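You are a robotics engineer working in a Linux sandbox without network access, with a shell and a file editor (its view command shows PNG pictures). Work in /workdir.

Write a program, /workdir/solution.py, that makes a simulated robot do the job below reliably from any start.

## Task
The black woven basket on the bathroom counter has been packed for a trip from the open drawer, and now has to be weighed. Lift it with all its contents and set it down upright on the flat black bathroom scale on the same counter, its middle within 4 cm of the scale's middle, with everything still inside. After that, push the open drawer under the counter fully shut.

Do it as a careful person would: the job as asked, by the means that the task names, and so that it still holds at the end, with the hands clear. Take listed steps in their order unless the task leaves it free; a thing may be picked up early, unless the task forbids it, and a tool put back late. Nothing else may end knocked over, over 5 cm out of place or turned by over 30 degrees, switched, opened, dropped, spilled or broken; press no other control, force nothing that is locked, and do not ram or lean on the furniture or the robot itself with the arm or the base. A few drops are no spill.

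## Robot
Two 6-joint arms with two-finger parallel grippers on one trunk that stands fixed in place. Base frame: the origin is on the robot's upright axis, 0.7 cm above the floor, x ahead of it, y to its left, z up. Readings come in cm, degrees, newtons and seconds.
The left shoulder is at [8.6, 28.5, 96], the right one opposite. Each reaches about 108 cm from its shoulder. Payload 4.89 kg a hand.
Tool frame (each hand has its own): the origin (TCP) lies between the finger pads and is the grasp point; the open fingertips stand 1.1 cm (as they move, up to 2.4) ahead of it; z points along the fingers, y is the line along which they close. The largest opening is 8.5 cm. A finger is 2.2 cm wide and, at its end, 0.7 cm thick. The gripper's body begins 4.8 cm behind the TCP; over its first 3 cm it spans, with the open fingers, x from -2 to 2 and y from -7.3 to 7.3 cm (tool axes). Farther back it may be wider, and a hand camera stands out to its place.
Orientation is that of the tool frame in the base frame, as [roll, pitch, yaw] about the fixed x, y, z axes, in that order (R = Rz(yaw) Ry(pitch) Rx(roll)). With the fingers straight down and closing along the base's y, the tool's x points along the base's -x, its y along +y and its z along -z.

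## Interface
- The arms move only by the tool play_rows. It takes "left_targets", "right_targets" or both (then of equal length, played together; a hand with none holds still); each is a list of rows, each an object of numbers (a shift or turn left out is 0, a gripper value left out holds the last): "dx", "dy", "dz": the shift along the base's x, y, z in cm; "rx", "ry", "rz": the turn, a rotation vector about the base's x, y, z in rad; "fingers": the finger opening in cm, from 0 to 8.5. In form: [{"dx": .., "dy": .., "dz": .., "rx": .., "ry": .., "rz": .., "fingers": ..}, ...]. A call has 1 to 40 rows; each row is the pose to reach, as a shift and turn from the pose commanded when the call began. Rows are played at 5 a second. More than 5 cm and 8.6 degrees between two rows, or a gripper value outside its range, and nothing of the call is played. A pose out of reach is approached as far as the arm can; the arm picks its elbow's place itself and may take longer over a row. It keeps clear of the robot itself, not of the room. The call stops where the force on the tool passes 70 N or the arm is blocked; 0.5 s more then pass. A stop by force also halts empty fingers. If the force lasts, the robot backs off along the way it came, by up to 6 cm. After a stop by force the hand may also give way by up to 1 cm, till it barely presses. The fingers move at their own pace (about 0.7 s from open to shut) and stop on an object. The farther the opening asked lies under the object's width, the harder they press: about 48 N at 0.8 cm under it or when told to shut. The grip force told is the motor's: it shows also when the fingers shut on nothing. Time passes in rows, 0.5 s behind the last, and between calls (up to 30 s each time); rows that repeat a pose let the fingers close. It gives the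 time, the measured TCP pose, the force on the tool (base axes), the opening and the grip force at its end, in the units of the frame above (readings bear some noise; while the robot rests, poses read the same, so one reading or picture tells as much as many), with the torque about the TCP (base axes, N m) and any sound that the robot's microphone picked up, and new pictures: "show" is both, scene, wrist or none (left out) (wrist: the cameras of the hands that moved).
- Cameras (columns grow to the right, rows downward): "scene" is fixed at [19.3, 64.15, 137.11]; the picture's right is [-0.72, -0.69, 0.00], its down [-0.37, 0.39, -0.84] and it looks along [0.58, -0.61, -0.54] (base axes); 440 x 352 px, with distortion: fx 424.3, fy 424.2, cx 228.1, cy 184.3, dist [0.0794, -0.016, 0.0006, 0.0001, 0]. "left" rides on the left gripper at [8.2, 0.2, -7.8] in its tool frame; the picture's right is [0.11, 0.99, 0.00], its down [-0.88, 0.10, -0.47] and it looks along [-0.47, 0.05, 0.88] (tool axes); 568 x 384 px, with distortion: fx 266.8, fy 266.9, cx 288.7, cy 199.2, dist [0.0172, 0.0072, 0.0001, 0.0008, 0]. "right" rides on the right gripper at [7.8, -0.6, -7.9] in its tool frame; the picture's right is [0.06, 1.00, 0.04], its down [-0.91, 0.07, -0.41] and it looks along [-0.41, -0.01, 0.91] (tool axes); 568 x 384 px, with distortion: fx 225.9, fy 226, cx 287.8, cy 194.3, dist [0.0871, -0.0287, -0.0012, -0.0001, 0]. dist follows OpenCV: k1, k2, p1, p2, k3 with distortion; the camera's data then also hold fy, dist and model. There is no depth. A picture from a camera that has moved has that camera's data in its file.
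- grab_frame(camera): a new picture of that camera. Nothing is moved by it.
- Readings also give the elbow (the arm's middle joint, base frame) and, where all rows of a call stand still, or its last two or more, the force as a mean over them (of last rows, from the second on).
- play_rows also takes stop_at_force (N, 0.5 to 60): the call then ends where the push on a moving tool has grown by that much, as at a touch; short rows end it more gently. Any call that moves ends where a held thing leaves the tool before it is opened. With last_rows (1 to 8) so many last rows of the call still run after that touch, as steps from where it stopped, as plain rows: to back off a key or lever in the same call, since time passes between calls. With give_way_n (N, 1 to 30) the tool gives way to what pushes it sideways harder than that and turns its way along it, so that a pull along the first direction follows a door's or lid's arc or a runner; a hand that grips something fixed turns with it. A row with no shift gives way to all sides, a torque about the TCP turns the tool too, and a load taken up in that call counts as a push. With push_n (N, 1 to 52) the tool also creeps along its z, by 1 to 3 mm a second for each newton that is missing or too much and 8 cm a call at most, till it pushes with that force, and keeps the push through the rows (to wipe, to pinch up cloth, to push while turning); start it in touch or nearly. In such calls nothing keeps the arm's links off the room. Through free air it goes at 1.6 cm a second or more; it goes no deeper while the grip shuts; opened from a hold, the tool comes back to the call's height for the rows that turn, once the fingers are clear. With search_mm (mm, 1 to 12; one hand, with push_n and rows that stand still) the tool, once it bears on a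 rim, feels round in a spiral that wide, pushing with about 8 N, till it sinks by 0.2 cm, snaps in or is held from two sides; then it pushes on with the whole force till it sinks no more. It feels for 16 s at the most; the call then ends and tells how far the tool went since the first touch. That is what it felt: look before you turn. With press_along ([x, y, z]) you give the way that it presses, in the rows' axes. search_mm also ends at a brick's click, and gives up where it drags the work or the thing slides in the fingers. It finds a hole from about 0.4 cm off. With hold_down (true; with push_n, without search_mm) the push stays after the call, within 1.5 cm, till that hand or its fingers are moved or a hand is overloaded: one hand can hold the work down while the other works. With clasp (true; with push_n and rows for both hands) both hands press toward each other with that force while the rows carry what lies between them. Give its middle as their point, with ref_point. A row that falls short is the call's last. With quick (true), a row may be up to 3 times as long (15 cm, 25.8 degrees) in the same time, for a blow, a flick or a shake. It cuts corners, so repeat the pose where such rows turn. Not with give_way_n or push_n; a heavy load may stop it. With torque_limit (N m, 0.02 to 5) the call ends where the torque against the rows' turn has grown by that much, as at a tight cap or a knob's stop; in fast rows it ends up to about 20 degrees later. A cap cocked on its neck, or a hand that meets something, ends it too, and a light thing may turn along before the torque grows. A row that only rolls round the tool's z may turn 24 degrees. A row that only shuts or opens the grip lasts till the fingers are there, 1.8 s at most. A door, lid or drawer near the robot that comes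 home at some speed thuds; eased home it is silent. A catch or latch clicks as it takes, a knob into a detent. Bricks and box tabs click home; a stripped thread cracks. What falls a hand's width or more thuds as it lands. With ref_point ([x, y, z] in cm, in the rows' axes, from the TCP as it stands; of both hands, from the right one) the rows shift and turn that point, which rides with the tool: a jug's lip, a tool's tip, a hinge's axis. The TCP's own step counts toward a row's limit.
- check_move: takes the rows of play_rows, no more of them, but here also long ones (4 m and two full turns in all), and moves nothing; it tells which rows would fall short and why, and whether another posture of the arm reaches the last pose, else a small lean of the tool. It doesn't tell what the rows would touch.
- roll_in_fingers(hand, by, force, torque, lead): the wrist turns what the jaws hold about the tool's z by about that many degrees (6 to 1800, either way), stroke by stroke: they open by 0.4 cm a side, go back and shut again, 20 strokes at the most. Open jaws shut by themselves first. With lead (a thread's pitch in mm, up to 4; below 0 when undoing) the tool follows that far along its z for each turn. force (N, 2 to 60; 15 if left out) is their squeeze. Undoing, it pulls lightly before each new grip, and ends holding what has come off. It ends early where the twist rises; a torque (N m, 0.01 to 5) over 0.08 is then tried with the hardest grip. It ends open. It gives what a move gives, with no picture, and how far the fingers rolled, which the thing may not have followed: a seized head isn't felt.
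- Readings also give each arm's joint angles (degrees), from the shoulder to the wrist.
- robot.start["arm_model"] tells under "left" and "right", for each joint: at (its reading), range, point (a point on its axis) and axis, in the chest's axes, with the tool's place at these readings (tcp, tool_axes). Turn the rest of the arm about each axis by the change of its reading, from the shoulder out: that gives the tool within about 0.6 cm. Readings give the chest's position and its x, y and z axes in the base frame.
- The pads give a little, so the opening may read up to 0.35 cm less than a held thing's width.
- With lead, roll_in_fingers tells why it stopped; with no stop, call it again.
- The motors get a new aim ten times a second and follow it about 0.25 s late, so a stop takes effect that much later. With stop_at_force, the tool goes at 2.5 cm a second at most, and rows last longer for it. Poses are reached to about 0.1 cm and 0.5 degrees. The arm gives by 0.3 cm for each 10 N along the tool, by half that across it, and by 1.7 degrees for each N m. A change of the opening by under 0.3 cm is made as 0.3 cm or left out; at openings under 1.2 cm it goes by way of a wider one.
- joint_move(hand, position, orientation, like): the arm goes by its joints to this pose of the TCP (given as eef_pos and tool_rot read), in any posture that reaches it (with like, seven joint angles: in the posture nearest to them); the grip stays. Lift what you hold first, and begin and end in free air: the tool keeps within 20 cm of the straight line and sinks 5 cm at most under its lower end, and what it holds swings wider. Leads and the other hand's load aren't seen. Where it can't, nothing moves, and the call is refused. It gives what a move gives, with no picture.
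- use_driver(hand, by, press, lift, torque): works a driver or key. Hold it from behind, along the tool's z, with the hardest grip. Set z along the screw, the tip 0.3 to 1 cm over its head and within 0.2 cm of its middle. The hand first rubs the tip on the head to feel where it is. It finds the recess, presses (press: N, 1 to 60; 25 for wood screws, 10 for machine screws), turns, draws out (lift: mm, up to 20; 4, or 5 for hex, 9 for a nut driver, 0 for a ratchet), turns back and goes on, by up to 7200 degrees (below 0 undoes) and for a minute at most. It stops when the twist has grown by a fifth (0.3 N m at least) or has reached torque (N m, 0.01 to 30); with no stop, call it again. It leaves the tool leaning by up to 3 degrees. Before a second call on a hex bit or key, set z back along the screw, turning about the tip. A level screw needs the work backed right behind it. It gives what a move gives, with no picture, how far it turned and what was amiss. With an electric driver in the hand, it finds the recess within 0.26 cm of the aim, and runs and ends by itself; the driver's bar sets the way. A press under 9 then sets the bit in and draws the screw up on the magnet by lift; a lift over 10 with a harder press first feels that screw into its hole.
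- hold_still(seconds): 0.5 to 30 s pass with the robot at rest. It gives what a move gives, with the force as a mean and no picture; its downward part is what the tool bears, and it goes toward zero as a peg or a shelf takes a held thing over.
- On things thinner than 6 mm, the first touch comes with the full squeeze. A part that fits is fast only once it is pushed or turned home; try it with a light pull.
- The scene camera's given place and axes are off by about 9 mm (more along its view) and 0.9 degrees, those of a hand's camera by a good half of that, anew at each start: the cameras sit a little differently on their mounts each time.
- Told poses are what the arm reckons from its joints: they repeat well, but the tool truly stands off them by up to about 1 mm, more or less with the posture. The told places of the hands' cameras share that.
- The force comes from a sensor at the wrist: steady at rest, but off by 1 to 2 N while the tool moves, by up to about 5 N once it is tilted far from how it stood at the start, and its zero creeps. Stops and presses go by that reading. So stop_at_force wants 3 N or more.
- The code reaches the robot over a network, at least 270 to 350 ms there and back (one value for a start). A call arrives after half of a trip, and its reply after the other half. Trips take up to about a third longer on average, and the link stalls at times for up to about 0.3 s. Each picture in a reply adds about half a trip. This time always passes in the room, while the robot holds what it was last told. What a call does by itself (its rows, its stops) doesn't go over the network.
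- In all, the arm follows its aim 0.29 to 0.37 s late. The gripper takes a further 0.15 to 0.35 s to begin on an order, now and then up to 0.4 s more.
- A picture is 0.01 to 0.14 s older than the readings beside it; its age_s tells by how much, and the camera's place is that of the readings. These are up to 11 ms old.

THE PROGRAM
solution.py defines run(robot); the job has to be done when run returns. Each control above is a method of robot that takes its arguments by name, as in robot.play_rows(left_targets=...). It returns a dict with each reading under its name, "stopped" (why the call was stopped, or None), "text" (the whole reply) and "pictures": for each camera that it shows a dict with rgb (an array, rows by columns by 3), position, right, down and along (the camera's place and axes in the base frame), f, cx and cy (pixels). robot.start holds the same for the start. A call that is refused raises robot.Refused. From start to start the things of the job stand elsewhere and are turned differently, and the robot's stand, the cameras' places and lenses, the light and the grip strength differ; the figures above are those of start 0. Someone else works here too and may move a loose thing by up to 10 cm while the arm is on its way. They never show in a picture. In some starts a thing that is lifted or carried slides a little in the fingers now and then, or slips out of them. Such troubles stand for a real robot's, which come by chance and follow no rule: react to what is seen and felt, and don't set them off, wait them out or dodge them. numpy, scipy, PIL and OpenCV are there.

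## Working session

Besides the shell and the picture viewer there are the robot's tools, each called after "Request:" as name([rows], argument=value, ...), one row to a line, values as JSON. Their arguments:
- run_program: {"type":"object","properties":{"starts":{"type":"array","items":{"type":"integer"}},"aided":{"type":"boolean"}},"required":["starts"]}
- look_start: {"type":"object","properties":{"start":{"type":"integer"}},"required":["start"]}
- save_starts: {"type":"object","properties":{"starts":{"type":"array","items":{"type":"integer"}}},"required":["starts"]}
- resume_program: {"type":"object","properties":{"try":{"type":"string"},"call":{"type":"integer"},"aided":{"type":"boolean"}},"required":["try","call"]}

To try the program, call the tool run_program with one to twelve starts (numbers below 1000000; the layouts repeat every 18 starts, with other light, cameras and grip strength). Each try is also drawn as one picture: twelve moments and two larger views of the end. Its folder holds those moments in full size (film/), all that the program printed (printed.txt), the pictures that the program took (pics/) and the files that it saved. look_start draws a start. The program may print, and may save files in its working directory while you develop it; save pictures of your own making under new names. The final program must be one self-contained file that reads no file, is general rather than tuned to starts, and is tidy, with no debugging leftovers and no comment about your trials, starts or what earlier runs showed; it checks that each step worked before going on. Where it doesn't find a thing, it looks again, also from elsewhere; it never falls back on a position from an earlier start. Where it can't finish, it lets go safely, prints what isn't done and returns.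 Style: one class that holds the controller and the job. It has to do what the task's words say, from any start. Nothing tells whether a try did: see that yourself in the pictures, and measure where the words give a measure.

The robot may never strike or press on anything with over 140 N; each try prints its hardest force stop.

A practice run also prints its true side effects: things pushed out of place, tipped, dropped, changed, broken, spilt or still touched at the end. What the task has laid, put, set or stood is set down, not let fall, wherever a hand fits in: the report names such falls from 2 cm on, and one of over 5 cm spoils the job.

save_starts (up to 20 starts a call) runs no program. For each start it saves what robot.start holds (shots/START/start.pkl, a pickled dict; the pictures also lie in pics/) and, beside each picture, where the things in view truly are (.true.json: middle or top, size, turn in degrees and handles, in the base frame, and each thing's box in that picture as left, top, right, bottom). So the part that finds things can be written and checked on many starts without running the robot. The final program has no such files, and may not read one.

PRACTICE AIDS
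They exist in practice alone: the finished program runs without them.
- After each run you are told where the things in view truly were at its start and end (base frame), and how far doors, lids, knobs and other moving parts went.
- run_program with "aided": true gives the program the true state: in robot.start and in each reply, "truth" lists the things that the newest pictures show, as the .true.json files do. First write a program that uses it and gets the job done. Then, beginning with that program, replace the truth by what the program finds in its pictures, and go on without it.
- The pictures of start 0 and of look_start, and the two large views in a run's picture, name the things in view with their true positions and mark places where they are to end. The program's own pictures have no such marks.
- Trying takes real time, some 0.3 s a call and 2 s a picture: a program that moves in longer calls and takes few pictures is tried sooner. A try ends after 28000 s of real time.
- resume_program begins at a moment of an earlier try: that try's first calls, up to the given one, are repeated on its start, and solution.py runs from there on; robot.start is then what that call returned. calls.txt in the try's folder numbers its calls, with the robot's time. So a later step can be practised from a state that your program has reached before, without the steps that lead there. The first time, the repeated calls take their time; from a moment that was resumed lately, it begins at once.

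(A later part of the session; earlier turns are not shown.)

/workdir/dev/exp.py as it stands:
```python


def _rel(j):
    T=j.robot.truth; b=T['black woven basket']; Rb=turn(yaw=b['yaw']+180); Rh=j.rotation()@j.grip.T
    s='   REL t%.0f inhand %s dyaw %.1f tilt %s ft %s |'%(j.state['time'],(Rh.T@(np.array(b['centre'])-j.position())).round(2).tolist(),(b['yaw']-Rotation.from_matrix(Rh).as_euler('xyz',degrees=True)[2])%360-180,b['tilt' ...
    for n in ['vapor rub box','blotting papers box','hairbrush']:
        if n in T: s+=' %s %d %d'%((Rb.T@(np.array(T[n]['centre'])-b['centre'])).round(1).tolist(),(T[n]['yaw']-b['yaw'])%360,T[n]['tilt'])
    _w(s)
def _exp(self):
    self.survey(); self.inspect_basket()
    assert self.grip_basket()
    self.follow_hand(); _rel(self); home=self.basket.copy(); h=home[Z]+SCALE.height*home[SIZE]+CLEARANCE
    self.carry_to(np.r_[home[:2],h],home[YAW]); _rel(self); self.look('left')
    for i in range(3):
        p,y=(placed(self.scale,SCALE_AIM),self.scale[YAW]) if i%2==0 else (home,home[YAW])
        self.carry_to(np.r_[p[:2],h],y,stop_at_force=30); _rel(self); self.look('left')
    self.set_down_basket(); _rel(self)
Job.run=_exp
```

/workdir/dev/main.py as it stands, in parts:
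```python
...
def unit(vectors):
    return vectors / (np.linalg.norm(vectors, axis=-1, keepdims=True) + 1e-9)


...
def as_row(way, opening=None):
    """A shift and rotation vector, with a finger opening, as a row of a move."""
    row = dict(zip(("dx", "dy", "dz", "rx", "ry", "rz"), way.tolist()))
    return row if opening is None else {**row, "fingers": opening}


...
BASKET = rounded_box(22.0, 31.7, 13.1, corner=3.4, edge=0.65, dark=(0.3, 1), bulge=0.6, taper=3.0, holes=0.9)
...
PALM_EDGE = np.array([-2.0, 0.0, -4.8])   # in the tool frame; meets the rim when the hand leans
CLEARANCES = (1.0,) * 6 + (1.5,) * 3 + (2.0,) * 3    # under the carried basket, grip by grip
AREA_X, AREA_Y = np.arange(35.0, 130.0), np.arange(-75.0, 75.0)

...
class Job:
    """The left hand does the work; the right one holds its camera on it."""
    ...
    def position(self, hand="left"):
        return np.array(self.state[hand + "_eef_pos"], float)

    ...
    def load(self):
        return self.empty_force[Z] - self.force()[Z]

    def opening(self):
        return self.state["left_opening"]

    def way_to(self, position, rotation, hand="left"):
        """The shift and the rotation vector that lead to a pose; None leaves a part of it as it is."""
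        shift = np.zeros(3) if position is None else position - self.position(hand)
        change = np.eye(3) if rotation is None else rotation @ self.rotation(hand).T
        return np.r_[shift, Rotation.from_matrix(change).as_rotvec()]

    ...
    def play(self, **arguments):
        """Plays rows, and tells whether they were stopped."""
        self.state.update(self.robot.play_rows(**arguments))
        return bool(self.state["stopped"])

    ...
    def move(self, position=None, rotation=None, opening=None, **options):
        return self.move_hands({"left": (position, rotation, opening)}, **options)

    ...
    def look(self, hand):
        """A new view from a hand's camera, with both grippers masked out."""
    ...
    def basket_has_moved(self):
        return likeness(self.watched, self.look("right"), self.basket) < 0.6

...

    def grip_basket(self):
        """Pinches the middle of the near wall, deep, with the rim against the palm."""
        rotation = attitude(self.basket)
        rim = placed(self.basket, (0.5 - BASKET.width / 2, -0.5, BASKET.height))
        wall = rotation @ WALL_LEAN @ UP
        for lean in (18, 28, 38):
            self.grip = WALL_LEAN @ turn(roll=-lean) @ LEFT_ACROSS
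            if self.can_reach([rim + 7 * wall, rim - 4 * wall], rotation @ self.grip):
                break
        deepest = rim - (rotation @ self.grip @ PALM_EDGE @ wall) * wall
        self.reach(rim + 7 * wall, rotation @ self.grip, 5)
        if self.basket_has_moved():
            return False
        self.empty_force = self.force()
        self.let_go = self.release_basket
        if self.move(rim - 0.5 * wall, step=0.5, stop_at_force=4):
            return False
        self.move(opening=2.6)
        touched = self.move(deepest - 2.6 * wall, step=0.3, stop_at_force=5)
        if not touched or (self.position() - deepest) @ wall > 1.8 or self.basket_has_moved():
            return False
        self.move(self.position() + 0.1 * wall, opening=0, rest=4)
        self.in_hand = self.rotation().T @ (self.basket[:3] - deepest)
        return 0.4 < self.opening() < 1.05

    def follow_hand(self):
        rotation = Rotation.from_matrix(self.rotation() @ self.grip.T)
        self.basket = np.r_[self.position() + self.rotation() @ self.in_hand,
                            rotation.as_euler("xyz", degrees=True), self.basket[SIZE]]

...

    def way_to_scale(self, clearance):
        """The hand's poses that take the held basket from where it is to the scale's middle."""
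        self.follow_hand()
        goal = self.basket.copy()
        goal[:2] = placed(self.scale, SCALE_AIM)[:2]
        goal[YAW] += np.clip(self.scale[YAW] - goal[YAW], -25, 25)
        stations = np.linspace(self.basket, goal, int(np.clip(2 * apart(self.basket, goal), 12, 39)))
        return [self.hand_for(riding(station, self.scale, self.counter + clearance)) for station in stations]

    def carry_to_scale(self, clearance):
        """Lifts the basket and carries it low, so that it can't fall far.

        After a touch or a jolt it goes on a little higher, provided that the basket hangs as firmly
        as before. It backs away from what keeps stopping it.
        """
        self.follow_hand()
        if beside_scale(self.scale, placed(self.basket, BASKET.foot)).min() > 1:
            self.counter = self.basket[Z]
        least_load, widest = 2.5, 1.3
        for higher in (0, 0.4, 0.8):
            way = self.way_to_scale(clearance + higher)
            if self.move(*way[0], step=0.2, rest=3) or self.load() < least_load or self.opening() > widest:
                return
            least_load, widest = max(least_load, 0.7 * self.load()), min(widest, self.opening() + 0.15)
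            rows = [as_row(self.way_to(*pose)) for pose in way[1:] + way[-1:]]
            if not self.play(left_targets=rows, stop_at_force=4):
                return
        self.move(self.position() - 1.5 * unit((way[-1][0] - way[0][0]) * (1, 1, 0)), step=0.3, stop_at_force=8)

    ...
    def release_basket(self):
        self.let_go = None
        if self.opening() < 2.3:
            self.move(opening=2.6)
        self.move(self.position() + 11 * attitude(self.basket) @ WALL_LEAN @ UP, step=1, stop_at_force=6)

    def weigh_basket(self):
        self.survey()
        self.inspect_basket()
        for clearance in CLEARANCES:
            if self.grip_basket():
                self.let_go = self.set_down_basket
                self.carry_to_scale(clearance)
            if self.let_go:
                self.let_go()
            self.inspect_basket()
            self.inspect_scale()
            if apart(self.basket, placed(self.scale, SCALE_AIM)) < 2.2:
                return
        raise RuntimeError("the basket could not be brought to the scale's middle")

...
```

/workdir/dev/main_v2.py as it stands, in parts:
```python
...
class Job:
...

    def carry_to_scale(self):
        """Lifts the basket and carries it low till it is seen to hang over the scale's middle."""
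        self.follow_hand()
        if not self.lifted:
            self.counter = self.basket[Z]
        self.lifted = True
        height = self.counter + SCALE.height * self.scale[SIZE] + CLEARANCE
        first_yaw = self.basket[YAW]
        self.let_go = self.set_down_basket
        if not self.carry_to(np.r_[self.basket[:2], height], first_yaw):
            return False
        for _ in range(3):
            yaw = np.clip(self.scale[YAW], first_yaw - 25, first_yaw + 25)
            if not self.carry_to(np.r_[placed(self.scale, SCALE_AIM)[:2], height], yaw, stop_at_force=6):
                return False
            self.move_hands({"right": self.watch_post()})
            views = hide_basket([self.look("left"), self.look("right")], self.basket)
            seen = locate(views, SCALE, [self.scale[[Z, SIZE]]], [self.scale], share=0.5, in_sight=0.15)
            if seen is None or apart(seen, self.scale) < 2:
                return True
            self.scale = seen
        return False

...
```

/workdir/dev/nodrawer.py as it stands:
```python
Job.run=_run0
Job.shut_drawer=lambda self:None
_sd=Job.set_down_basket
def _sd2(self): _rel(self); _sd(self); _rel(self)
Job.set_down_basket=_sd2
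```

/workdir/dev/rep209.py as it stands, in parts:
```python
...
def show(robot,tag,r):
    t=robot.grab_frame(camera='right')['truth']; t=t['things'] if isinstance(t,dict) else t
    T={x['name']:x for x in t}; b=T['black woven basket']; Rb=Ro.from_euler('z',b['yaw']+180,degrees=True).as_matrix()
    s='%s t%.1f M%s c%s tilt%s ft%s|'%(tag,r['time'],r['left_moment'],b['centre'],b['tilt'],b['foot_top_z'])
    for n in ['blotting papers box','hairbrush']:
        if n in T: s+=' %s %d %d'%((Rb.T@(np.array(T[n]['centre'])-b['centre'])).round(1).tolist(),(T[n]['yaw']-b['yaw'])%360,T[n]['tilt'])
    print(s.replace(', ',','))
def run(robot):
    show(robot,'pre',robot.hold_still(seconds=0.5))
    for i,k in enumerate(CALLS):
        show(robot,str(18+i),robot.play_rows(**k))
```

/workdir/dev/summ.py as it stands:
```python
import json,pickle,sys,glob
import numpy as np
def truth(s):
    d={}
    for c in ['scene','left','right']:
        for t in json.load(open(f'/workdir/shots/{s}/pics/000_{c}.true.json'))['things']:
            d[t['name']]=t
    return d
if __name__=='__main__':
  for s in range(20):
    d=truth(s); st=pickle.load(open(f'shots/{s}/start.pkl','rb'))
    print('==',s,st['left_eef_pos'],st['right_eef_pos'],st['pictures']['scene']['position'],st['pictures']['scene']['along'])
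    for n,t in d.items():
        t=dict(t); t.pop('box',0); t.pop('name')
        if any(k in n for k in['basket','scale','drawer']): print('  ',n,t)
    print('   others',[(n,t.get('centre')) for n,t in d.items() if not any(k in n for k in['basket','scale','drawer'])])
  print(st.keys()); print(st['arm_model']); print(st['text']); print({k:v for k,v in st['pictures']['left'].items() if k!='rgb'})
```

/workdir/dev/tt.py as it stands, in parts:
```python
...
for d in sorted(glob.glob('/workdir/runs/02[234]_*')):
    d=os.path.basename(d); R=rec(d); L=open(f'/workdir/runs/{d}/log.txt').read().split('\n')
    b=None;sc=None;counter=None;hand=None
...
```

Request:
resume_program(try="028_start209", call=17, aided=true)

```text
start 209: the program ran to its end; ended at 71 s after 16 calls; force stops 0; side effects: red hairbrush was pushed out of place; picture: runs/029_start209/film.png
truly, at the start (base frame, cm): black woven basket middle [68.4, -27.0, 81.3], turned 176.0 degrees; bathroom scale pan top [79.6, 14.2, 77.3], turned -93.0 degrees; top far right counter drawer middle [71.3, 6.2, 56.5], slid to 9.21 (shut 0.0, open 35.0); vapor rub box middle [66.9, -33.0, 84.3], turned -176.0 degrees; hairbrush middle [71.5, -22.7, 84.4], turned 80.0 degrees; blotting papers box middle [68.6, -22.4, 81.5], turned -98.0 degrees; heat patches box middle [68.7, -23.3, 77.8], turned -94.0 degrees; cotton balls box middle [68.0, -33.1, 78.7], turned 176.0 degrees; room spray can middle [63.3, -47.4, 86.0], turned -98.0 degrees; body mist can middle [71.9, -48.0, 85.1], turned -113.0 degrees; bathroom scale middle [77.9, 14.3, 76.2], turned -93.0 degrees; scent refill can middle [84.8, -45.2, 85.6], turned -108.0 degrees; soaking bowl middle [76.6, 61.2, 78.1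], turned 177.0 degrees; left arm of the red reading glasses middle [67.8, -56.1, 77.2], turned to 0.0 degrees (shut 0.0, open 80.0); soap dispenser pump middle [98.6, -13.9, 89.6], slid to -0.0 (shut 0.0, open 1.2); basin stopper middle [90.8, -14.7, 76.3], turned -148.0 degrees
truly, at the end (base frame, cm): black woven basket middle [79.9, 14.0, 83.5], turned 176.0 degrees; bathroom scale pan top [79.6, 14.2, 77.3], turned -93.0 degrees; top far right counter drawer middle [71.3, 6.2, 56.5], slid to 9.21 (shut 0.0, open 35.0); hairbrush middle [74.7, 17.9, 86.6], turned 82.0 degrees; vapor rub box middle [78.4, 7.9, 86.5], turned -176.0 degrees; blotting papers box middle [78.9, 18.1, 83.7], turned -105.0 degrees; cotton balls box middle [79.5, 7.9, 80.9], turned 176.0 degrees; heat patches box middle [80.2, 17.7, 80.0], turned -94.0 degrees; bathroom scale middle [77.9, 14.3, 76.2], turned -93.0 degrees; room spray can middle [63.3, -47.4, 86.0], turned -98.0 degrees; tanning mousse can middle [63.0, -61.9, 84.4], turned -123.0 degrees; body mist can middle [71.9, -48.0, 85.1], turned -113.0 degrees; left arm of the red reading glasses middle [67.8, -56.1, 77.2], turned to 0.0 degrees (shut 0.0, open 80.0); scent refill can middle [84.8, -45.2, 85.6], turned -108.0 degrees; right arm of the red reading glasses middle [79.1, -59.2, 77.2], turned to 0.0 degrees (shut 0.0, open 80.0); rinsing cup middle [99.6, 2.5, 79.4], turned -175.0 degrees
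truly, parts that move: top far right counter drawer slides from 0 (shut) to 350 (open) mm: 92.1 at the start, 92.1 to 92.1 on the way, 92.1 at the end; left arm of the red reading glasses turns from 0 (shut) to 80 (open) degrees: 0 at the start, 0 to 0 on the way, 0 at the end; soap dispenser pump slides from 0 (shut) to 12 (open) mm: -0 at the start, -0 to -0 on the way, -0 at the end; right arm of the red reading glasses turns from 0 (shut) to 80 (open) degrees: 0 at the start, 0 to 0 on the way, 0 at the end; pin tin lid turns from 0 (shut) to 110 (open) degrees: -0 at the start, -0 to -0 on the way, -0 at the end
pre t31.9 M[-0.14,-0.2,0.01] c[68.4,-27.0,81.3] tilt0 ft[75.1,87.5]| [-0.2,4.6,0.2] 86 0 [2.8,4.5,3.0] 264 0
18 t34.4 M[0.88,0.06,0.19] c[69.2,-27.2,81.3] tilt0 ft[75.1,87.5]| [-1.4,4.0,0.6] 79 6 [-6.0,3.5,3.0] 264 6
19 t37.5 M[-0.14,0.43,0.03] c[69.3,-27.2,82.3] tilt1 ft[75.9,88.7]| [-1.5,4.0,0.6] 80 7 [-6.0,3.3,2.9] 265 7
20 t56.3 M[-0.15,0.46,0.03] c[79.9,14.0,84.0] tilt1 ft[77.6,90.5]| [-1.3,4.0,0.2] 79 1 [-5.8,3.5,3.0] 264 1
21 t58.6 M[-0.02,0.37,0.01] c[79.9,14.0,83.6] tilt1 ft[77.2,90.0]| [-1.3,4.0,0.2] 79 1 [-5.7,3.4,3.0] 264 1
22 t60.9 M[0.06,0.29,0.06] c[80.0,14.0,83.6] tilt1 ft[77.2,90.0]| [-1.3,4.0,0.2] 79 1 [-5.8,3.5,3.0] 264 1
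23 t64.0 M[-0.16,-0.1,0.03] c[79.9,14.0,83.5] tilt0 ft[77.3,89.7]| [-1.3,4.0,0.2] 79 0 [-5.5,3.5,3.1] 266 0
24 t70.1 M[-0.21,-0.14,0.01] c[79.9,14.0,83.5] tilt0 ft[77.3,89.7]| [-1.3,4.0,0.2] 79 0 [-5.5,3.5,3.1] 266 0
```

```bash
cd /workdir && python3 - <<'EOF'
s=open('/workdir/dev/rep209.py').read()
s=s[:s.index('def run(robot):')]+'''def run(robot):
    show(robot,'pre',robot.hold_still(seconds=4))
    for o in (2.2,1.8,1.4,1.0,0):
        r=robot.play_rows(left_targets=[{'fingers':o}]*3); print(r['left_eef_pos'],r['left_contact_force'],r['left_opening'],r['left_finger_force'])
        show(robot,str(o),r)
'''
open('/workdir/solution.py','w').write(s)
EOF
python3 - <<'EOF'
import sys; sys.path.insert(0,'/workdir/dev')
from summ import truth
T=truth(11)
for n in ['black woven basket','blotting papers box','hairbrush','heat patches box','vapor rub box','cotton balls box']:
    if n in T: print(n,T[n]['size'],T[n]['foot_top_z'])
EOF
```

```text
black woven basket [20.7, 29.9, 12.4] [75.1, 87.5]
blotting papers box [10.1, 11.5, 2.8] [80.1, 82.9]
hairbrush [13.8, 5.1, 2.9] [82.9, 85.8]
heat patches box [11.5, 10.1, 4.6] [75.5, 80.1]
vapor rub box [6.9, 6.3, 4.6] [82.0, 86.6]
cotton balls box [9.7, 6.4, 6.4] [75.5, 82.0]
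```

Request:
resume_program(try="028_start209", call=17, aided=true)

```text
start 209: the program ran to its end; ended at 48 s after 12 calls; force stops 0; side effects: red hairbrush was pushed out of place; black basket is still touched; blotting papers is still touched; picture: runs/030_start209/film.png
truly, at the start (base frame, cm): black woven basket middle [68.4, -27.0, 81.3], turned 176.0 degrees; bathroom scale pan top [79.6, 14.2, 77.3], turned -93.0 degrees; top far right counter drawer middle [71.3, 6.2, 56.5], slid to 9.21 (shut 0.0, open 35.0); vapor rub box middle [66.9, -33.0, 84.3], turned -176.0 degrees; hairbrush middle [71.5, -22.7, 84.4], turned 80.0 degrees; blotting papers box middle [68.6, -22.4, 81.5], turned -98.0 degrees; heat patches box middle [68.7, -23.3, 77.8], turned -94.0 degrees; cotton balls box middle [68.0, -33.1, 78.7], turned 176.0 degrees; room spray can middle [63.3, -47.4, 86.0], turned -98.0 degrees; body mist can middle [71.9, -48.0, 85.1], turned -113.0 degrees; bathroom scale middle [77.9, 14.3, 76.2], turned -93.0 degrees; scent refill can middle [84.8, -45.2, 85.6], turned -108.0 degrees; soaking bowl middle [76.6, 61.2, 78.1], turned 177.0 degrees; left arm of the red reading glasses middle [67.8, -56.1, 77.2], turned to 0.0 degrees (shut 0.0, open 80.0); soap dispenser pump middle [98.6, -13.9, 89.6], slid to -0.0 (shut 0.0, open 1.2); basin stopper middle [90.8, -14.7, 76.3], turned -148.0 degrees
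truly, at the end (base frame, cm): black woven basket middle [69.2, -27.2, 81.3], turned 175.0 degrees; bathroom scale pan top [79.6, 14.2, 77.3], turned -93.0 degrees; top far right counter drawer middle [71.3, 6.2, 56.5], slid to 9.21 (shut 0.0, open 35.0); hairbrush middle [65.3, -22.9, 84.5], turned 98.0 degrees; blotting papers box middle [68.1, -23.0, 81.9], turned -105.0 degrees; vapor rub box middle [67.7, -33.2, 84.3], turned -177.0 degrees; heat patches box middle [69.6, -23.5, 77.8], turned -94.0 degrees; cotton balls box middle [68.8, -33.2, 78.7], turned 175.0 degrees; room spray can middle [63.3, -47.4, 86.0], turned -98.0 degrees; body mist can middle [71.9, -48.0, 85.1], turned -113.0 degrees; tanning mousse can middle [63.0, -61.9, 84.4], turned -123.0 degrees; scent refill can middle [84.8, -45.2, 85.6], turned -108.0 degrees; left arm of the red reading glasses middle [67.8, -56.1, 77.2], turned to 0.0 degrees (shut 0.0, open 80.0); basin stopper middle [90.8, -14.7, 76.3], turned -148.0 degrees; right arm of the red reading glasses middle [79.1, -59.2, 77.2], turned to 0.0 degrees (shut 0.0, open 80.0); pumice stone middle [69.3, -4.1, 53.1], turned -91.0 degrees
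truly, parts that move: top far right counter drawer slides from 0 (shut) to 350 (open) mm: 92.1 at the start, 92.1 to 92.1 on the way, 92.1 at the end; left arm of the red reading glasses turns from 0 (shut) to 80 (open) degrees: 0 at the start, 0 to 0 on the way, 0 at the end; soap dispenser pump slides from 0 (shut) to 12 (open) mm: -0 at the start, -0 to -0 on the way, -0 at the end; right arm of the red reading glasses turns from 0 (shut) to 80 (open) degrees: 0 at the start, 0 to 0 on the way, 0 at the end
pre t35.4 M[-0.14,-0.17,0.02] c[68.4,-27.0,81.3] tilt0 ft[75.1,87.5]| [-0.2,4.6,0.2] 86 0 [2.8,4.5,3.0] 264 0
[59.95, -26.37, 84.98] [-1.7, 1.1, 1.4] 2.28 0.4
2.2 t37.9 M[-0.19,-0.21,0.03] c[68.5,-27.0,81.3] tilt0 ft[75.1,87.5]| [-0.5,4.6,0.2] 86 0 [2.5,4.5,3.0] 264 0
[59.99, -26.33, 84.97] [-2.9, 1.0, 2.0] 1.8 1.7
1.8 t40.4 M[-0.21,-0.19,0.03] c[68.8,-27.0,81.3] tilt0 ft[75.1,87.5]| [-0.8,4.6,0.3] 85 2 [0.1,4.5,3.2] 278 2
[59.99, -26.39, 84.95] [-1.5, 2.2, 1.5] 1.44 1.2
1.4 t42.6 M[-0.14,-0.13,0.03] c[69.0,-27.0,81.3] tilt0 ft[75.1,87.5]| [-1.0,4.3,0.5] 84 4 [-0.3,4.3,3.4] 277 4
[59.95, -26.39, 84.92] [-2.4, 0.4, 1.3] 1.05 0.2
1.0 t44.9 M[-0.14,-0.06,0.01] c[69.1,-27.0,81.3] tilt0 ft[75.1,87.5]| [-1.2,4.1,0.6] 81 6 [-3.8,4.0,3.2] 285 6
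[59.93, -26.36, 84.88] [-2.7, 1.3, 2.4] 0.72 34.7
0 t47.4 M[0.4,0.39,0.12] c[69.2,-27.1,81.3] tilt0 ft[75.1,87.5]| [-1.5,4.0,0.6] 80 7 [-4.3,3.8,3.2] 283 7
```

```bash
cd /workdir/dev && python3 - <<'EOF'
import sys,glob,numpy as np
from summ import truth
from main import turn
E={}
for d in sorted(glob.glob('/workdir/runs/01[125]_*')+glob.glob('/workdir/runs/028_*')):
    s=int(d.split('start')[1]); L=open(d+'/log.txt').read().split('\n')
    j=[i for i,l in enumerate(L) if ' grip_basket ' in l][0]; l=L[j-1]
    p=np.array(eval(l[l.index('['):l.index(']')+1])); t=truth(s%18)['black woven basket']
    E[s]=np.r_[p[:2]-t['centre'][:2],p[2]+13.1*p[6]-t['foot_top_z'][1],(p[5]-t['yaw'])%360-180]
E=np.array(list(E.values())); np.set_printoptions(precision=2,suppress=True); print(len(E),E.mean(0),E.std(0),E.min(0),E.max(0))
s=open('main.py').read()
def rep(a,b,n=1):
    global s
    assert s.count(a)==n,(a,s.count(a))
    s=s.replace(a,b)
rep('''    def grip_basket(self):
        """Pinches the middle of the near wall, deep, with the rim against the palm."""
''','''    def grip_basket(self, shift):
        """Pinches the middle of the near wall, deep, with the rim against the palm.

        The fingers narrow at the rim first, so that they pass down between the wall and the contents.
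        """
''')
rep("(0.5 - BASKET.width / 2, -0.5, BASKET.height)","(shift + 0.4 - BASKET.width / 2, -0.9, BASKET.height)")
rep("rotation @ self.grip, 5)","rotation @ self.grip, 4.6)")
rep('''        if self.move(rim - 0.5 * wall, step=0.5, stop_at_force=4):
            return False
        self.move(opening=2.6)
''','''        if self.move(rim, step=0.5, stop_at_force=4) or self.basket_has_moved():
            return False
        self.play(left_targets=[{"fingers": opening} for opening in (3.4, 2.6, 2.2, 1.8, 1.4, 1.4)])
''')
rep("@ wall > 1.8 or self.basket_has_moved():","@ wall > 1.8:")
rep('''        if self.opening() < 2.3:
            self.move(opening=2.6)
''','''        if self.opening() < 1.7:
            self.move(opening=2.0)
''')
rep(s[s.index('        After a touch or a jolt'):s.index('        """\n        self.follow_hand()\n        if beside')],
'''        After a touch or a slide it is raised till it hangs free again, and goes on. Where it has
        come down wholly, it is left for a new grip. It backs away from what keeps stopping it.
''')
rep(s[s.index('        least_load, widest = 2.5, 1.3'):s.index('        self.move(self.position() - 1.5 * unit(')],
'''        least_load = 2.5
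        for higher in np.arange(0, 3, 0.5):
            way = self.way_to_scale(clearance + higher)
            if self.move(*way[0], step=0.2, rest=3):
                return
            if self.load() > least_load and self.opening() < 1.3:
                least_load = max(least_load, 0.75 * self.load())
                rows = [as_row(self.way_to(*pose)) for pose in way[1:] + way[-1:]]
                if not self.play(left_targets=rows, stop_at_force=4) or self.load() < 1.5:
                    return
''')
rep('''        for clearance in CLEARANCES:
            if self.grip_basket():
                self.let_go = self.set_down_basket
                self.carry_to_scale(clearance)
''','''        shifts = [0.0, -0.8, 0.8]
        for _ in range(12):
            if self.grip_basket(shifts[0]):
                self.let_go = self.set_down_basket
                self.carry_to_scale()
            else:
                shifts.append(shifts.pop(0))
''')
rep("def carry_to_scale(self, clearance):","def carry_to_scale(self):")
rep('''        for higher in np.arange(0, 3, 0.5):
            way = self.way_to_scale(clearance + higher)
''','''        for lift in LIFTS:
            way = self.way_to_scale(lift)
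''')
rep("def way_to_scale(self, clearance):","def way_to_scale(self, lift):")
rep("self.counter + clearance))","self.counter + lift))")
rep(s[s.index('CLEARANCES = '):s.index('AREA_X, AREA_Y =')],"LIFTS = np.arange(1.0, 4.0, 0.5)          # of the hand that carries the basket, lowest first\n")
open('main.py','w').write(s)
EOF
cat > relg.py <<'EOF'
_gb=Job.grip_basket
def _gb2(self,sh):
    r=_gb(self,sh); self.look('right'); _rel(self); return r
Job.grip_basket=_gb2
EOF
(cat main.py wrap.py; echo "_run0=Job.run"; cat exp.py nodrawer.py relg.py) > ../solution.py; python3 -c "import ast;ast.parse(open('/workdir/solution.py').read())"; sed -n '/def grip_basket/,/# The drawer/p' main.py
```

```text
29 [-0.07 -0.14  0.33  0.34] [0.42 0.33 0.62 0.45] [-0.93 -0.76 -0.78 -0.64] [0.62 0.48 1.77 1.7 ]
    def grip_basket(self, shift):
        """Pinches the middle of the near wall, deep, with the rim against the palm.

        The fingers narrow at the rim first, so that they pass down between the wall and the contents.
        """
        rotation = attitude(self.basket)
        rim = placed(self.basket, (shift + 0.4 - BASKET.width / 2, -0.9, BASKET.height))
        wall = rotation @ WALL_LEAN @ UP
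        for lean in (18, 28, 38):
            self.grip = WALL_LEAN @ turn(roll=-lean) @ LEFT_ACROSS
            if self.can_reach([rim + 7 * wall, rim - 4 * wall], rotation @ self.grip):
                break
        deepest = rim - (rotation @ self.grip @ PALM_EDGE @ wall) * wall
        self.reach(rim + 7 * wall, rotation @ self.grip, 4.6)
        if self.basket_has_moved():
            return False
        self.empty_force = self.force()
        self.let_go = self.release_basket
        if self.move(rim, step=0.5, stop_at_force=4) or self.basket_has_moved():
            return False
        self.play(left_targets=[{"fingers": opening} for opening in (3.4, 2.6, 2.2, 1.8, 1.4, 1.4)])
        touched = self.move(deepest - 2.6 * wall, step=0.3, stop_at_force=5)
        if not touched or (self.position() - deepest) @ wall > 1.8:
            return False
        self.move(self.position() + 0.1 * wall, opening=0, rest=4)
        self.in_hand = self.rotation().T @ (self.basket[:3] - deepest)
        return 0.4 < self.opening() < 1.05

    def follow_hand(self):
        rotation = Rotation.from_matrix(self.rotation() @ self.grip.T)
        self.basket = np.r_[self.position() + self.rotation() @ self.in_hand,
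                            rotation.as_euler("xyz", degrees=True), self.basket[SIZE]]

    def hand_for(self, basket):
        rotation = attitude(basket) @ self.grip
        return basket[:3] - rotation @ self.in_hand, rotation

    def way_to_scale(self, lift):
        """The hand's poses that take the held basket from where it is to the scale's middle."""
        self.follow_hand()
        goal = self.basket.copy()
        goal[:2] = placed(self.scale, SCALE_AIM)[:2]
        goal[YAW] += np.clip(self.scale[YAW] - goal[YAW], -25, 25)
        stations = np.linspace(self.basket, goal, int(np.clip(2 * apart(self.basket, goal), 12, 39)))
        return [self.hand_for(riding(station, self.scale, self.counter + lift)) for station in stations]

    def carry_to_scale(self):
        """Lifts the basket and carries it low, so that it can't fall far.

        After a touch or a slide it is raised till it hangs free again, and goes on. Where it has
        come down wholly, it is left for a new grip. It backs away from what keeps stopping it.
        """
        self.follow_hand()
        if beside_scale(self.scale, placed(self.basket, BASKET.foot)).min() > 1:
            self.counter = self.basket[Z]
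        least_load = 2.5
        for lift in LIFTS:
            way = self.way_to_scale(lift)
            if self.move(*way[0], step=0.2, rest=3):
                return
            if self.load() > least_load and self.opening() < 1.3:
                least_load = max(least_load, 0.75 * self.load())
                rows = [as_row(self.way_to(*pose)) for pose in way[1:] + way[-1:]]
                if not self.play(left_targets=rows, stop_at_force=4) or self.load() < 1.5:
                    return
        self.move(self.position() - 1.5 * unit((way[-1][0] - way[0][0]) * (1, 1, 0)), step=0.3, stop_at_force=8)

    def set_down_basket(self):
        """Lowers the basket till its weight is off the hand, and lets go."""
        for _ in range(3 if self.opening() > 0.3 else 0):
            self.move(self.position() - 6 * UP, step=0.25, stop_at_force=4)
            self.move(self.position() - 0.25 * UP, rest=3)
            if self.load() < 3:
                break
        self.follow_hand()
        self.release_basket()

    def release_basket(self):
        self.let_go = None
        if self.opening() < 1.7:
            self.move(opening=2.0)
        self.move(self.position() + 11 * attitude(self.basket) @ WALL_LEAN @ UP, step=1, stop_at_force=6)

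    def weigh_basket(self):
        self.survey()
        self.inspect_basket()
        shifts = [0.0, -0.8, 0.8]
        for _ in range(12):
            if self.grip_basket(shifts[0]):
                self.let_go = self.set_down_basket
                self.carry_to_scale()
            else:
                shifts.append(shifts.pop(0))
            if self.let_go:
                self.let_go()
            self.inspect_basket()
            self.inspect_scale()
            if apart(self.basket, placed(self.scale, SCALE_AIM)) < 2.2:
                return
        raise RuntimeError("the basket could not be brought to the scale's middle")

    # The drawer
```

Request:
run_program(starts=[209,210,119,120], aided=true)

```text
start 209: the program ran to its end; ended at 77 s after 31 calls; force stops 0; side effects: none; picture: runs/031_start209/film.png
truly, at the start (base frame, cm): black woven basket middle [68.4, -27.0, 81.3], turned 176.0 degrees; bathroom scale pan top [79.6, 14.2, 77.3], turned -93.0 degrees; top far right counter drawer middle [71.3, 6.2, 56.5], slid to 9.21 (shut 0.0, open 35.0); vapor rub box middle [66.9, -33.0, 84.3], turned -176.0 degrees; hairbrush middle [71.5, -22.7, 84.4], turned 80.0 degrees; blotting papers box middle [68.6, -22.4, 81.5], turned -98.0 degrees; heat patches box middle [68.7, -23.3, 77.8], turned -94.0 degrees; cotton balls box middle [68.0, -33.1, 78.7], turned 176.0 degrees; room spray can middle [63.3, -47.4, 86.0], turned -98.0 degrees; body mist can middle [71.9, -48.0, 85.1], turned -113.0 degrees; bathroom scale middle [77.9, 14.3, 76.2], turned -93.0 degrees; scent refill can middle [84.8, -45.2, 85.6], turned -108.0 degrees; soaking bowl middle [76.6, 61.2, 78.1], turned 177.0 degrees; left arm of the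 red reading glasses middle [67.8, -56.1, 77.2], turned to 0.0 degrees (shut 0.0, open 80.0); soap dispenser pump middle [98.6, -13.9, 89.6], slid to -0.0 (shut 0.0, open 1.2); basin stopper middle [90.8, -14.7, 76.3], turned -148.0 degrees
truly, at the end (base frame, cm): black woven basket middle [79.4, 14.1, 83.5], turned 176.0 degrees; top far right counter drawer middle [71.3, 6.2, 56.5], slid to 9.21 (shut 0.0, open 35.0); vapor rub box middle [77.8, 8.1, 86.5], turned -176.0 degrees; hairbrush middle [82.5, 18.4, 86.6], turned 80.0 degrees; blotting papers box middle [79.6, 18.7, 83.7], turned -98.0 degrees; cotton balls box middle [79.0, 8.0, 80.9], turned 176.0 degrees; basin stopper middle [90.8, -14.7, 76.3], turned -148.0 degrees; heat patches box middle [79.7, 17.7, 80.0], turned -94.0 degrees; room spray can middle [63.3, -47.4, 86.0], turned -98.0 degrees; soap dispenser middle [99.5, -13.8, 81.4], turned 3.0 degrees
truly, parts that move: top far right counter drawer slides from 0 (shut) to 350 (open) mm: 92.1 at the start, 92.1 to 92.1 on the way, 92.1 at the end; left arm of the red reading glasses turns from 0 (shut) to 80 (open) degrees: 0 at the start, 0 to 0 on the way, 0 at the end; soap dispenser pump slides from 0 (shut) to 12 (open) mm: -0 at the start, -0 to -0 on the way, -0 at the end; right arm of the red reading glasses turns from 0 (shut) to 80 (open) degrees: 0 at the start, 0 to 0 on the way, 0 at the end; pin tin lid turns from 0 (shut) to 110 (open) degrees: -0 at the start, -0 to -0 on the way, -0 at the end
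The basket stands on the scale and the drawer is shut.

start 210: the program ran to its end; ended at 135 s after 63 calls; force stops 0; side effects: none; picture: runs/031_start210/film.png
truly, at the start (base frame, cm): black woven basket middle [77.0, -13.9, 86.2], turned -178.0 degrees; bathroom scale pan top [87.2, 20.2, 81.9], turned -89.0 degrees; top far right counter drawer middle [78.6, 19.9, 59.9], slid to 9.75 (shut 0.0, open 37.0); vapor rub box middle [76.1, -20.4, 89.3], turned -170.0 degrees; room spray can middle [74.3, -37.3, 91.2], turned -94.0 degrees; blotting papers box middle [76.6, -9.1, 86.4], turned -92.0 degrees; hairbrush middle [79.7, -9.0, 89.4], turned 86.0 degrees; cotton balls box middle [77.2, -20.3, 83.5], turned -178.0 degrees; bathroom scale middle [85.5, 20.1, 80.7], turned -89.0 degrees; heat patches box middle [76.8, -10.0, 82.5], turned -88.0 degrees; body mist can middle [83.4, -37.2, 90.2], turned -109.0 degrees; tanning mousse can middle [75.1, -52.5, 89.4], turned -119.0 degrees
truly, at the end (base frame, cm): black woven basket middle [86.6, 19.9, 88.5], turned 180.0 degrees; top far right counter drawer middle [78.6, 19.9, 59.9], slid to 9.75 (shut 0.0, open 37.0); hairbrush middle [89.0, 24.5, 91.8], turned 83.0 degrees; vapor rub box middle [85.0, 13.5, 91.7], turned -172.0 degrees; blotting papers box middle [86.4, 24.7, 88.7], turned -94.0 degrees; room spray can middle [74.3, -37.3, 91.2], turned -94.0 degrees; body mist can middle [83.4, -37.2, 90.2], turned -109.0 degrees; heat patches box middle [86.6, 23.8, 84.8], turned -90.0 degrees; scent refill can middle [96.8, -33.3, 90.7], turned -104.0 degrees; cotton balls box middle [86.1, 13.5, 85.8], turned 180.0 degrees; basin stopper middle [95.9, -1.6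, 80.8], turned 173.0 degrees; soap dispenser pump middle [112.4, 1.2, 95.0], slid to -0.0 (shut 0.0, open 1.3); bathroom scale middle [85.5, 20.1, 80.7], turned -89.0 degrees
truly, parts that move: top far right counter drawer slides from 0 (shut) to 370 (open) mm: 97.5 at the start, 97.5 to 97.5 on the way, 97.5 at the end; left arm of the red reading glasses turns from 0 (shut) to 80 (open) degrees: 0 at the start, 0 to 0 on the way, 0 at the end; right arm of the red reading glasses turns from 0 (shut) to 80 (open) degrees: 0 at the start, 0 to 0 on the way, 0 at the end; soap dispenser pump slides from 0 (shut) to 13 (open) mm: -0 at the start, -0 to -0 on the way, -0 at the end
The basket stands on the scale and the drawer is shut.

start 119: the program ran to its end; ended at 83 s after 35 calls; force stops 0; side effects: none; picture: runs/031_start119/film.png
truly, at the start (base frame, cm): black woven basket middle [68.4, -27.0, 81.3], turned 176.0 degrees; bathroom scale pan top [79.6, 14.2, 77.3], turned -93.0 degrees; top far right counter drawer middle [71.3, 6.2, 56.5], slid to 9.21 (shut 0.0, open 35.0); hairbrush middle [71.5, -22.7, 84.4], turned 80.0 degrees; blotting papers box middle [68.6, -22.4, 81.5], turned -98.0 degrees; vapor rub box middle [66.9, -33.0, 84.3], turned -176.0 degrees; heat patches box middle [68.7, -23.3, 77.8], turned -94.0 degrees; cotton balls box middle [68.0, -33.1, 78.7], turned 176.0 degrees; room spray can middle [63.3, -47.4, 86.0], turned -98.0 degrees; bathroom scale middle [77.9, 14.3, 76.2], turned -93.0 degrees; body mist can middle [71.9, -48.0, 85.1], turned -113.0 degrees; scent refill can middle [84.8, -45.2, 85.6], turned -108.0 degrees; basin stopper middle [90.8, -14.7, 76.3], turned -148.0 degrees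; soap dispenser pump middle [98.6, -13.9, 89.6], slid to -0.0 (shut 0.0, open 1.2)
truly, at the end (base frame, cm): black woven basket middle [78.9, 14.1, 83.5], turned 176.0 degrees; top far right counter drawer middle [71.3, 6.2, 56.5], slid to 9.21 (shut 0.0, open 35.0); soap dispenser pump middle [98.6, -13.9, 89.6], slid to -0.0 (shut 0.0, open 1.2); hairbrush middle [82.0, 18.3, 86.6], turned 80.0 degrees; blotting papers box middle [79.1, 18.7, 83.7], turned -98.0 degrees; vapor rub box middle [77.4, 8.1, 86.5], turned -176.0 degrees; heat patches box middle [79.2, 17.7, 80.0], turned -94.0 degrees; cotton balls box middle [78.5, 8.0, 80.9], turned 176.0 degrees; room spray can middle [63.3, -47.4, 86.0], turned -98.0 degrees; basin stopper middle [90.8, -14.7, 76.3], turned -148.0 degrees; bathroom scale middle [77.9, 14.3, 76.2], turned -93.0 degrees; soap dispenser middle [99.5, -13.8, 81.4], turned 3.0 degrees
truly, parts that move: top far right counter drawer slides from 0 (shut) to 350 (open) mm: 92.1 at the start, 92.1 to 92.1 on the way, 92.1 at the end; soap dispenser pump slides from 0 (shut) to 12 (open) mm: -0 at the start, -0 to -0 on the way, -0 at the end; left arm of the red reading glasses turns from 0 (shut) to 80 (open) degrees: 0 at the start, 0 to 0 on the way, 0 at the end; right arm of the red reading glasses turns from 0 (shut) to 80 (open) degrees: 0 at the start, 0 to 0 on the way, 0 at the end; pin tin lid turns from 0 (shut) to 110 (open) degrees: -0 at the start, -0 to -0 on the way, -0 at the end
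The basket stands on the scale and the drawer is shut.

start 120: the program ran to its end; ended at 75 s after 31 calls; force stops 0; side effects: none; picture: runs/031_start120/film.png
truly, at the start (base frame, cm): black woven basket middle [77.0, -13.9, 86.2], turned -178.0 degrees; bathroom scale pan top [87.2, 20.2, 81.9], turned -89.0 degrees; top far right counter drawer middle [78.6, 19.9, 59.9], slid to 9.75 (shut 0.0, open 37.0); vapor rub box middle [76.1, -20.4, 89.3], turned -170.0 degrees; room spray can middle [74.3, -37.3, 91.2], turned -94.0 degrees; blotting papers box middle [76.6, -9.1, 86.4], turned -92.0 degrees; hairbrush middle [79.7, -9.0, 89.4], turned 86.0 degrees; cotton balls box middle [77.2, -20.3, 83.5], turned -178.0 degrees; heat patches box middle [76.8, -10.0, 82.5], turned -88.0 degrees; body mist can middle [83.4, -37.2, 90.2], turned -109.0 degrees
truly, at the end (base frame, cm): black woven basket middle [86.1, 20.2, 88.5], turned -180.0 degrees; top far right counter drawer middle [78.6, 19.9, 59.9], slid to 9.75 (shut 0.0, open 37.0); vapor rub box middle [85.0, 13.7, 91.7], turned -172.0 degrees; hairbrush middle [89.0, 25.0, 91.8], turned 84.0 degrees; blotting papers box middle [85.9, 25.0, 88.7], turned -94.0 degrees; room spray can middle [74.3, -37.3, 91.2], turned -94.0 degrees; body mist can middle [83.4, -37.2, 90.2], turned -109.0 degrees; heat patches box middle [86.1, 24.1, 84.8], turned -90.0 degrees; cotton balls box middle [86.2, 13.7, 85.8], turned -180.0 degrees; scent refill can middle [96.8, -33.3, 90.7], turned -104.0 degrees; basin stopper middle [95.9, -1.6, 80.8], turned 173.0 degrees; soap dispenser pump middle [112.4, 1.2, 95.0], slid to -0.0 (shut 0.0, open 1.3); bathroom scale middle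 [85.5, 20.1, 80.7], turned -89.0 degrees
truly, parts that move: top far right counter drawer slides from 0 (shut) to 370 (open) mm: 97.5 at the start, 97.5 to 97.5 on the way, 97.5 at the end; left arm of the red reading glasses turns from 0 (shut) to 80 (open) degrees: 0 at the start, 0 to 0 on the way, 0 at the end; right arm of the red reading glasses turns from 0 (shut) to 80 (open) degrees: 0 at the start, 0 to 0 on the way, 0 at the end; soap dispenser pump slides from 0 (shut) to 13 (open) mm: -0 at the start, -0 to -0 on the way, -0 at the end
The basket stands on the scale and the drawer is shut.
```

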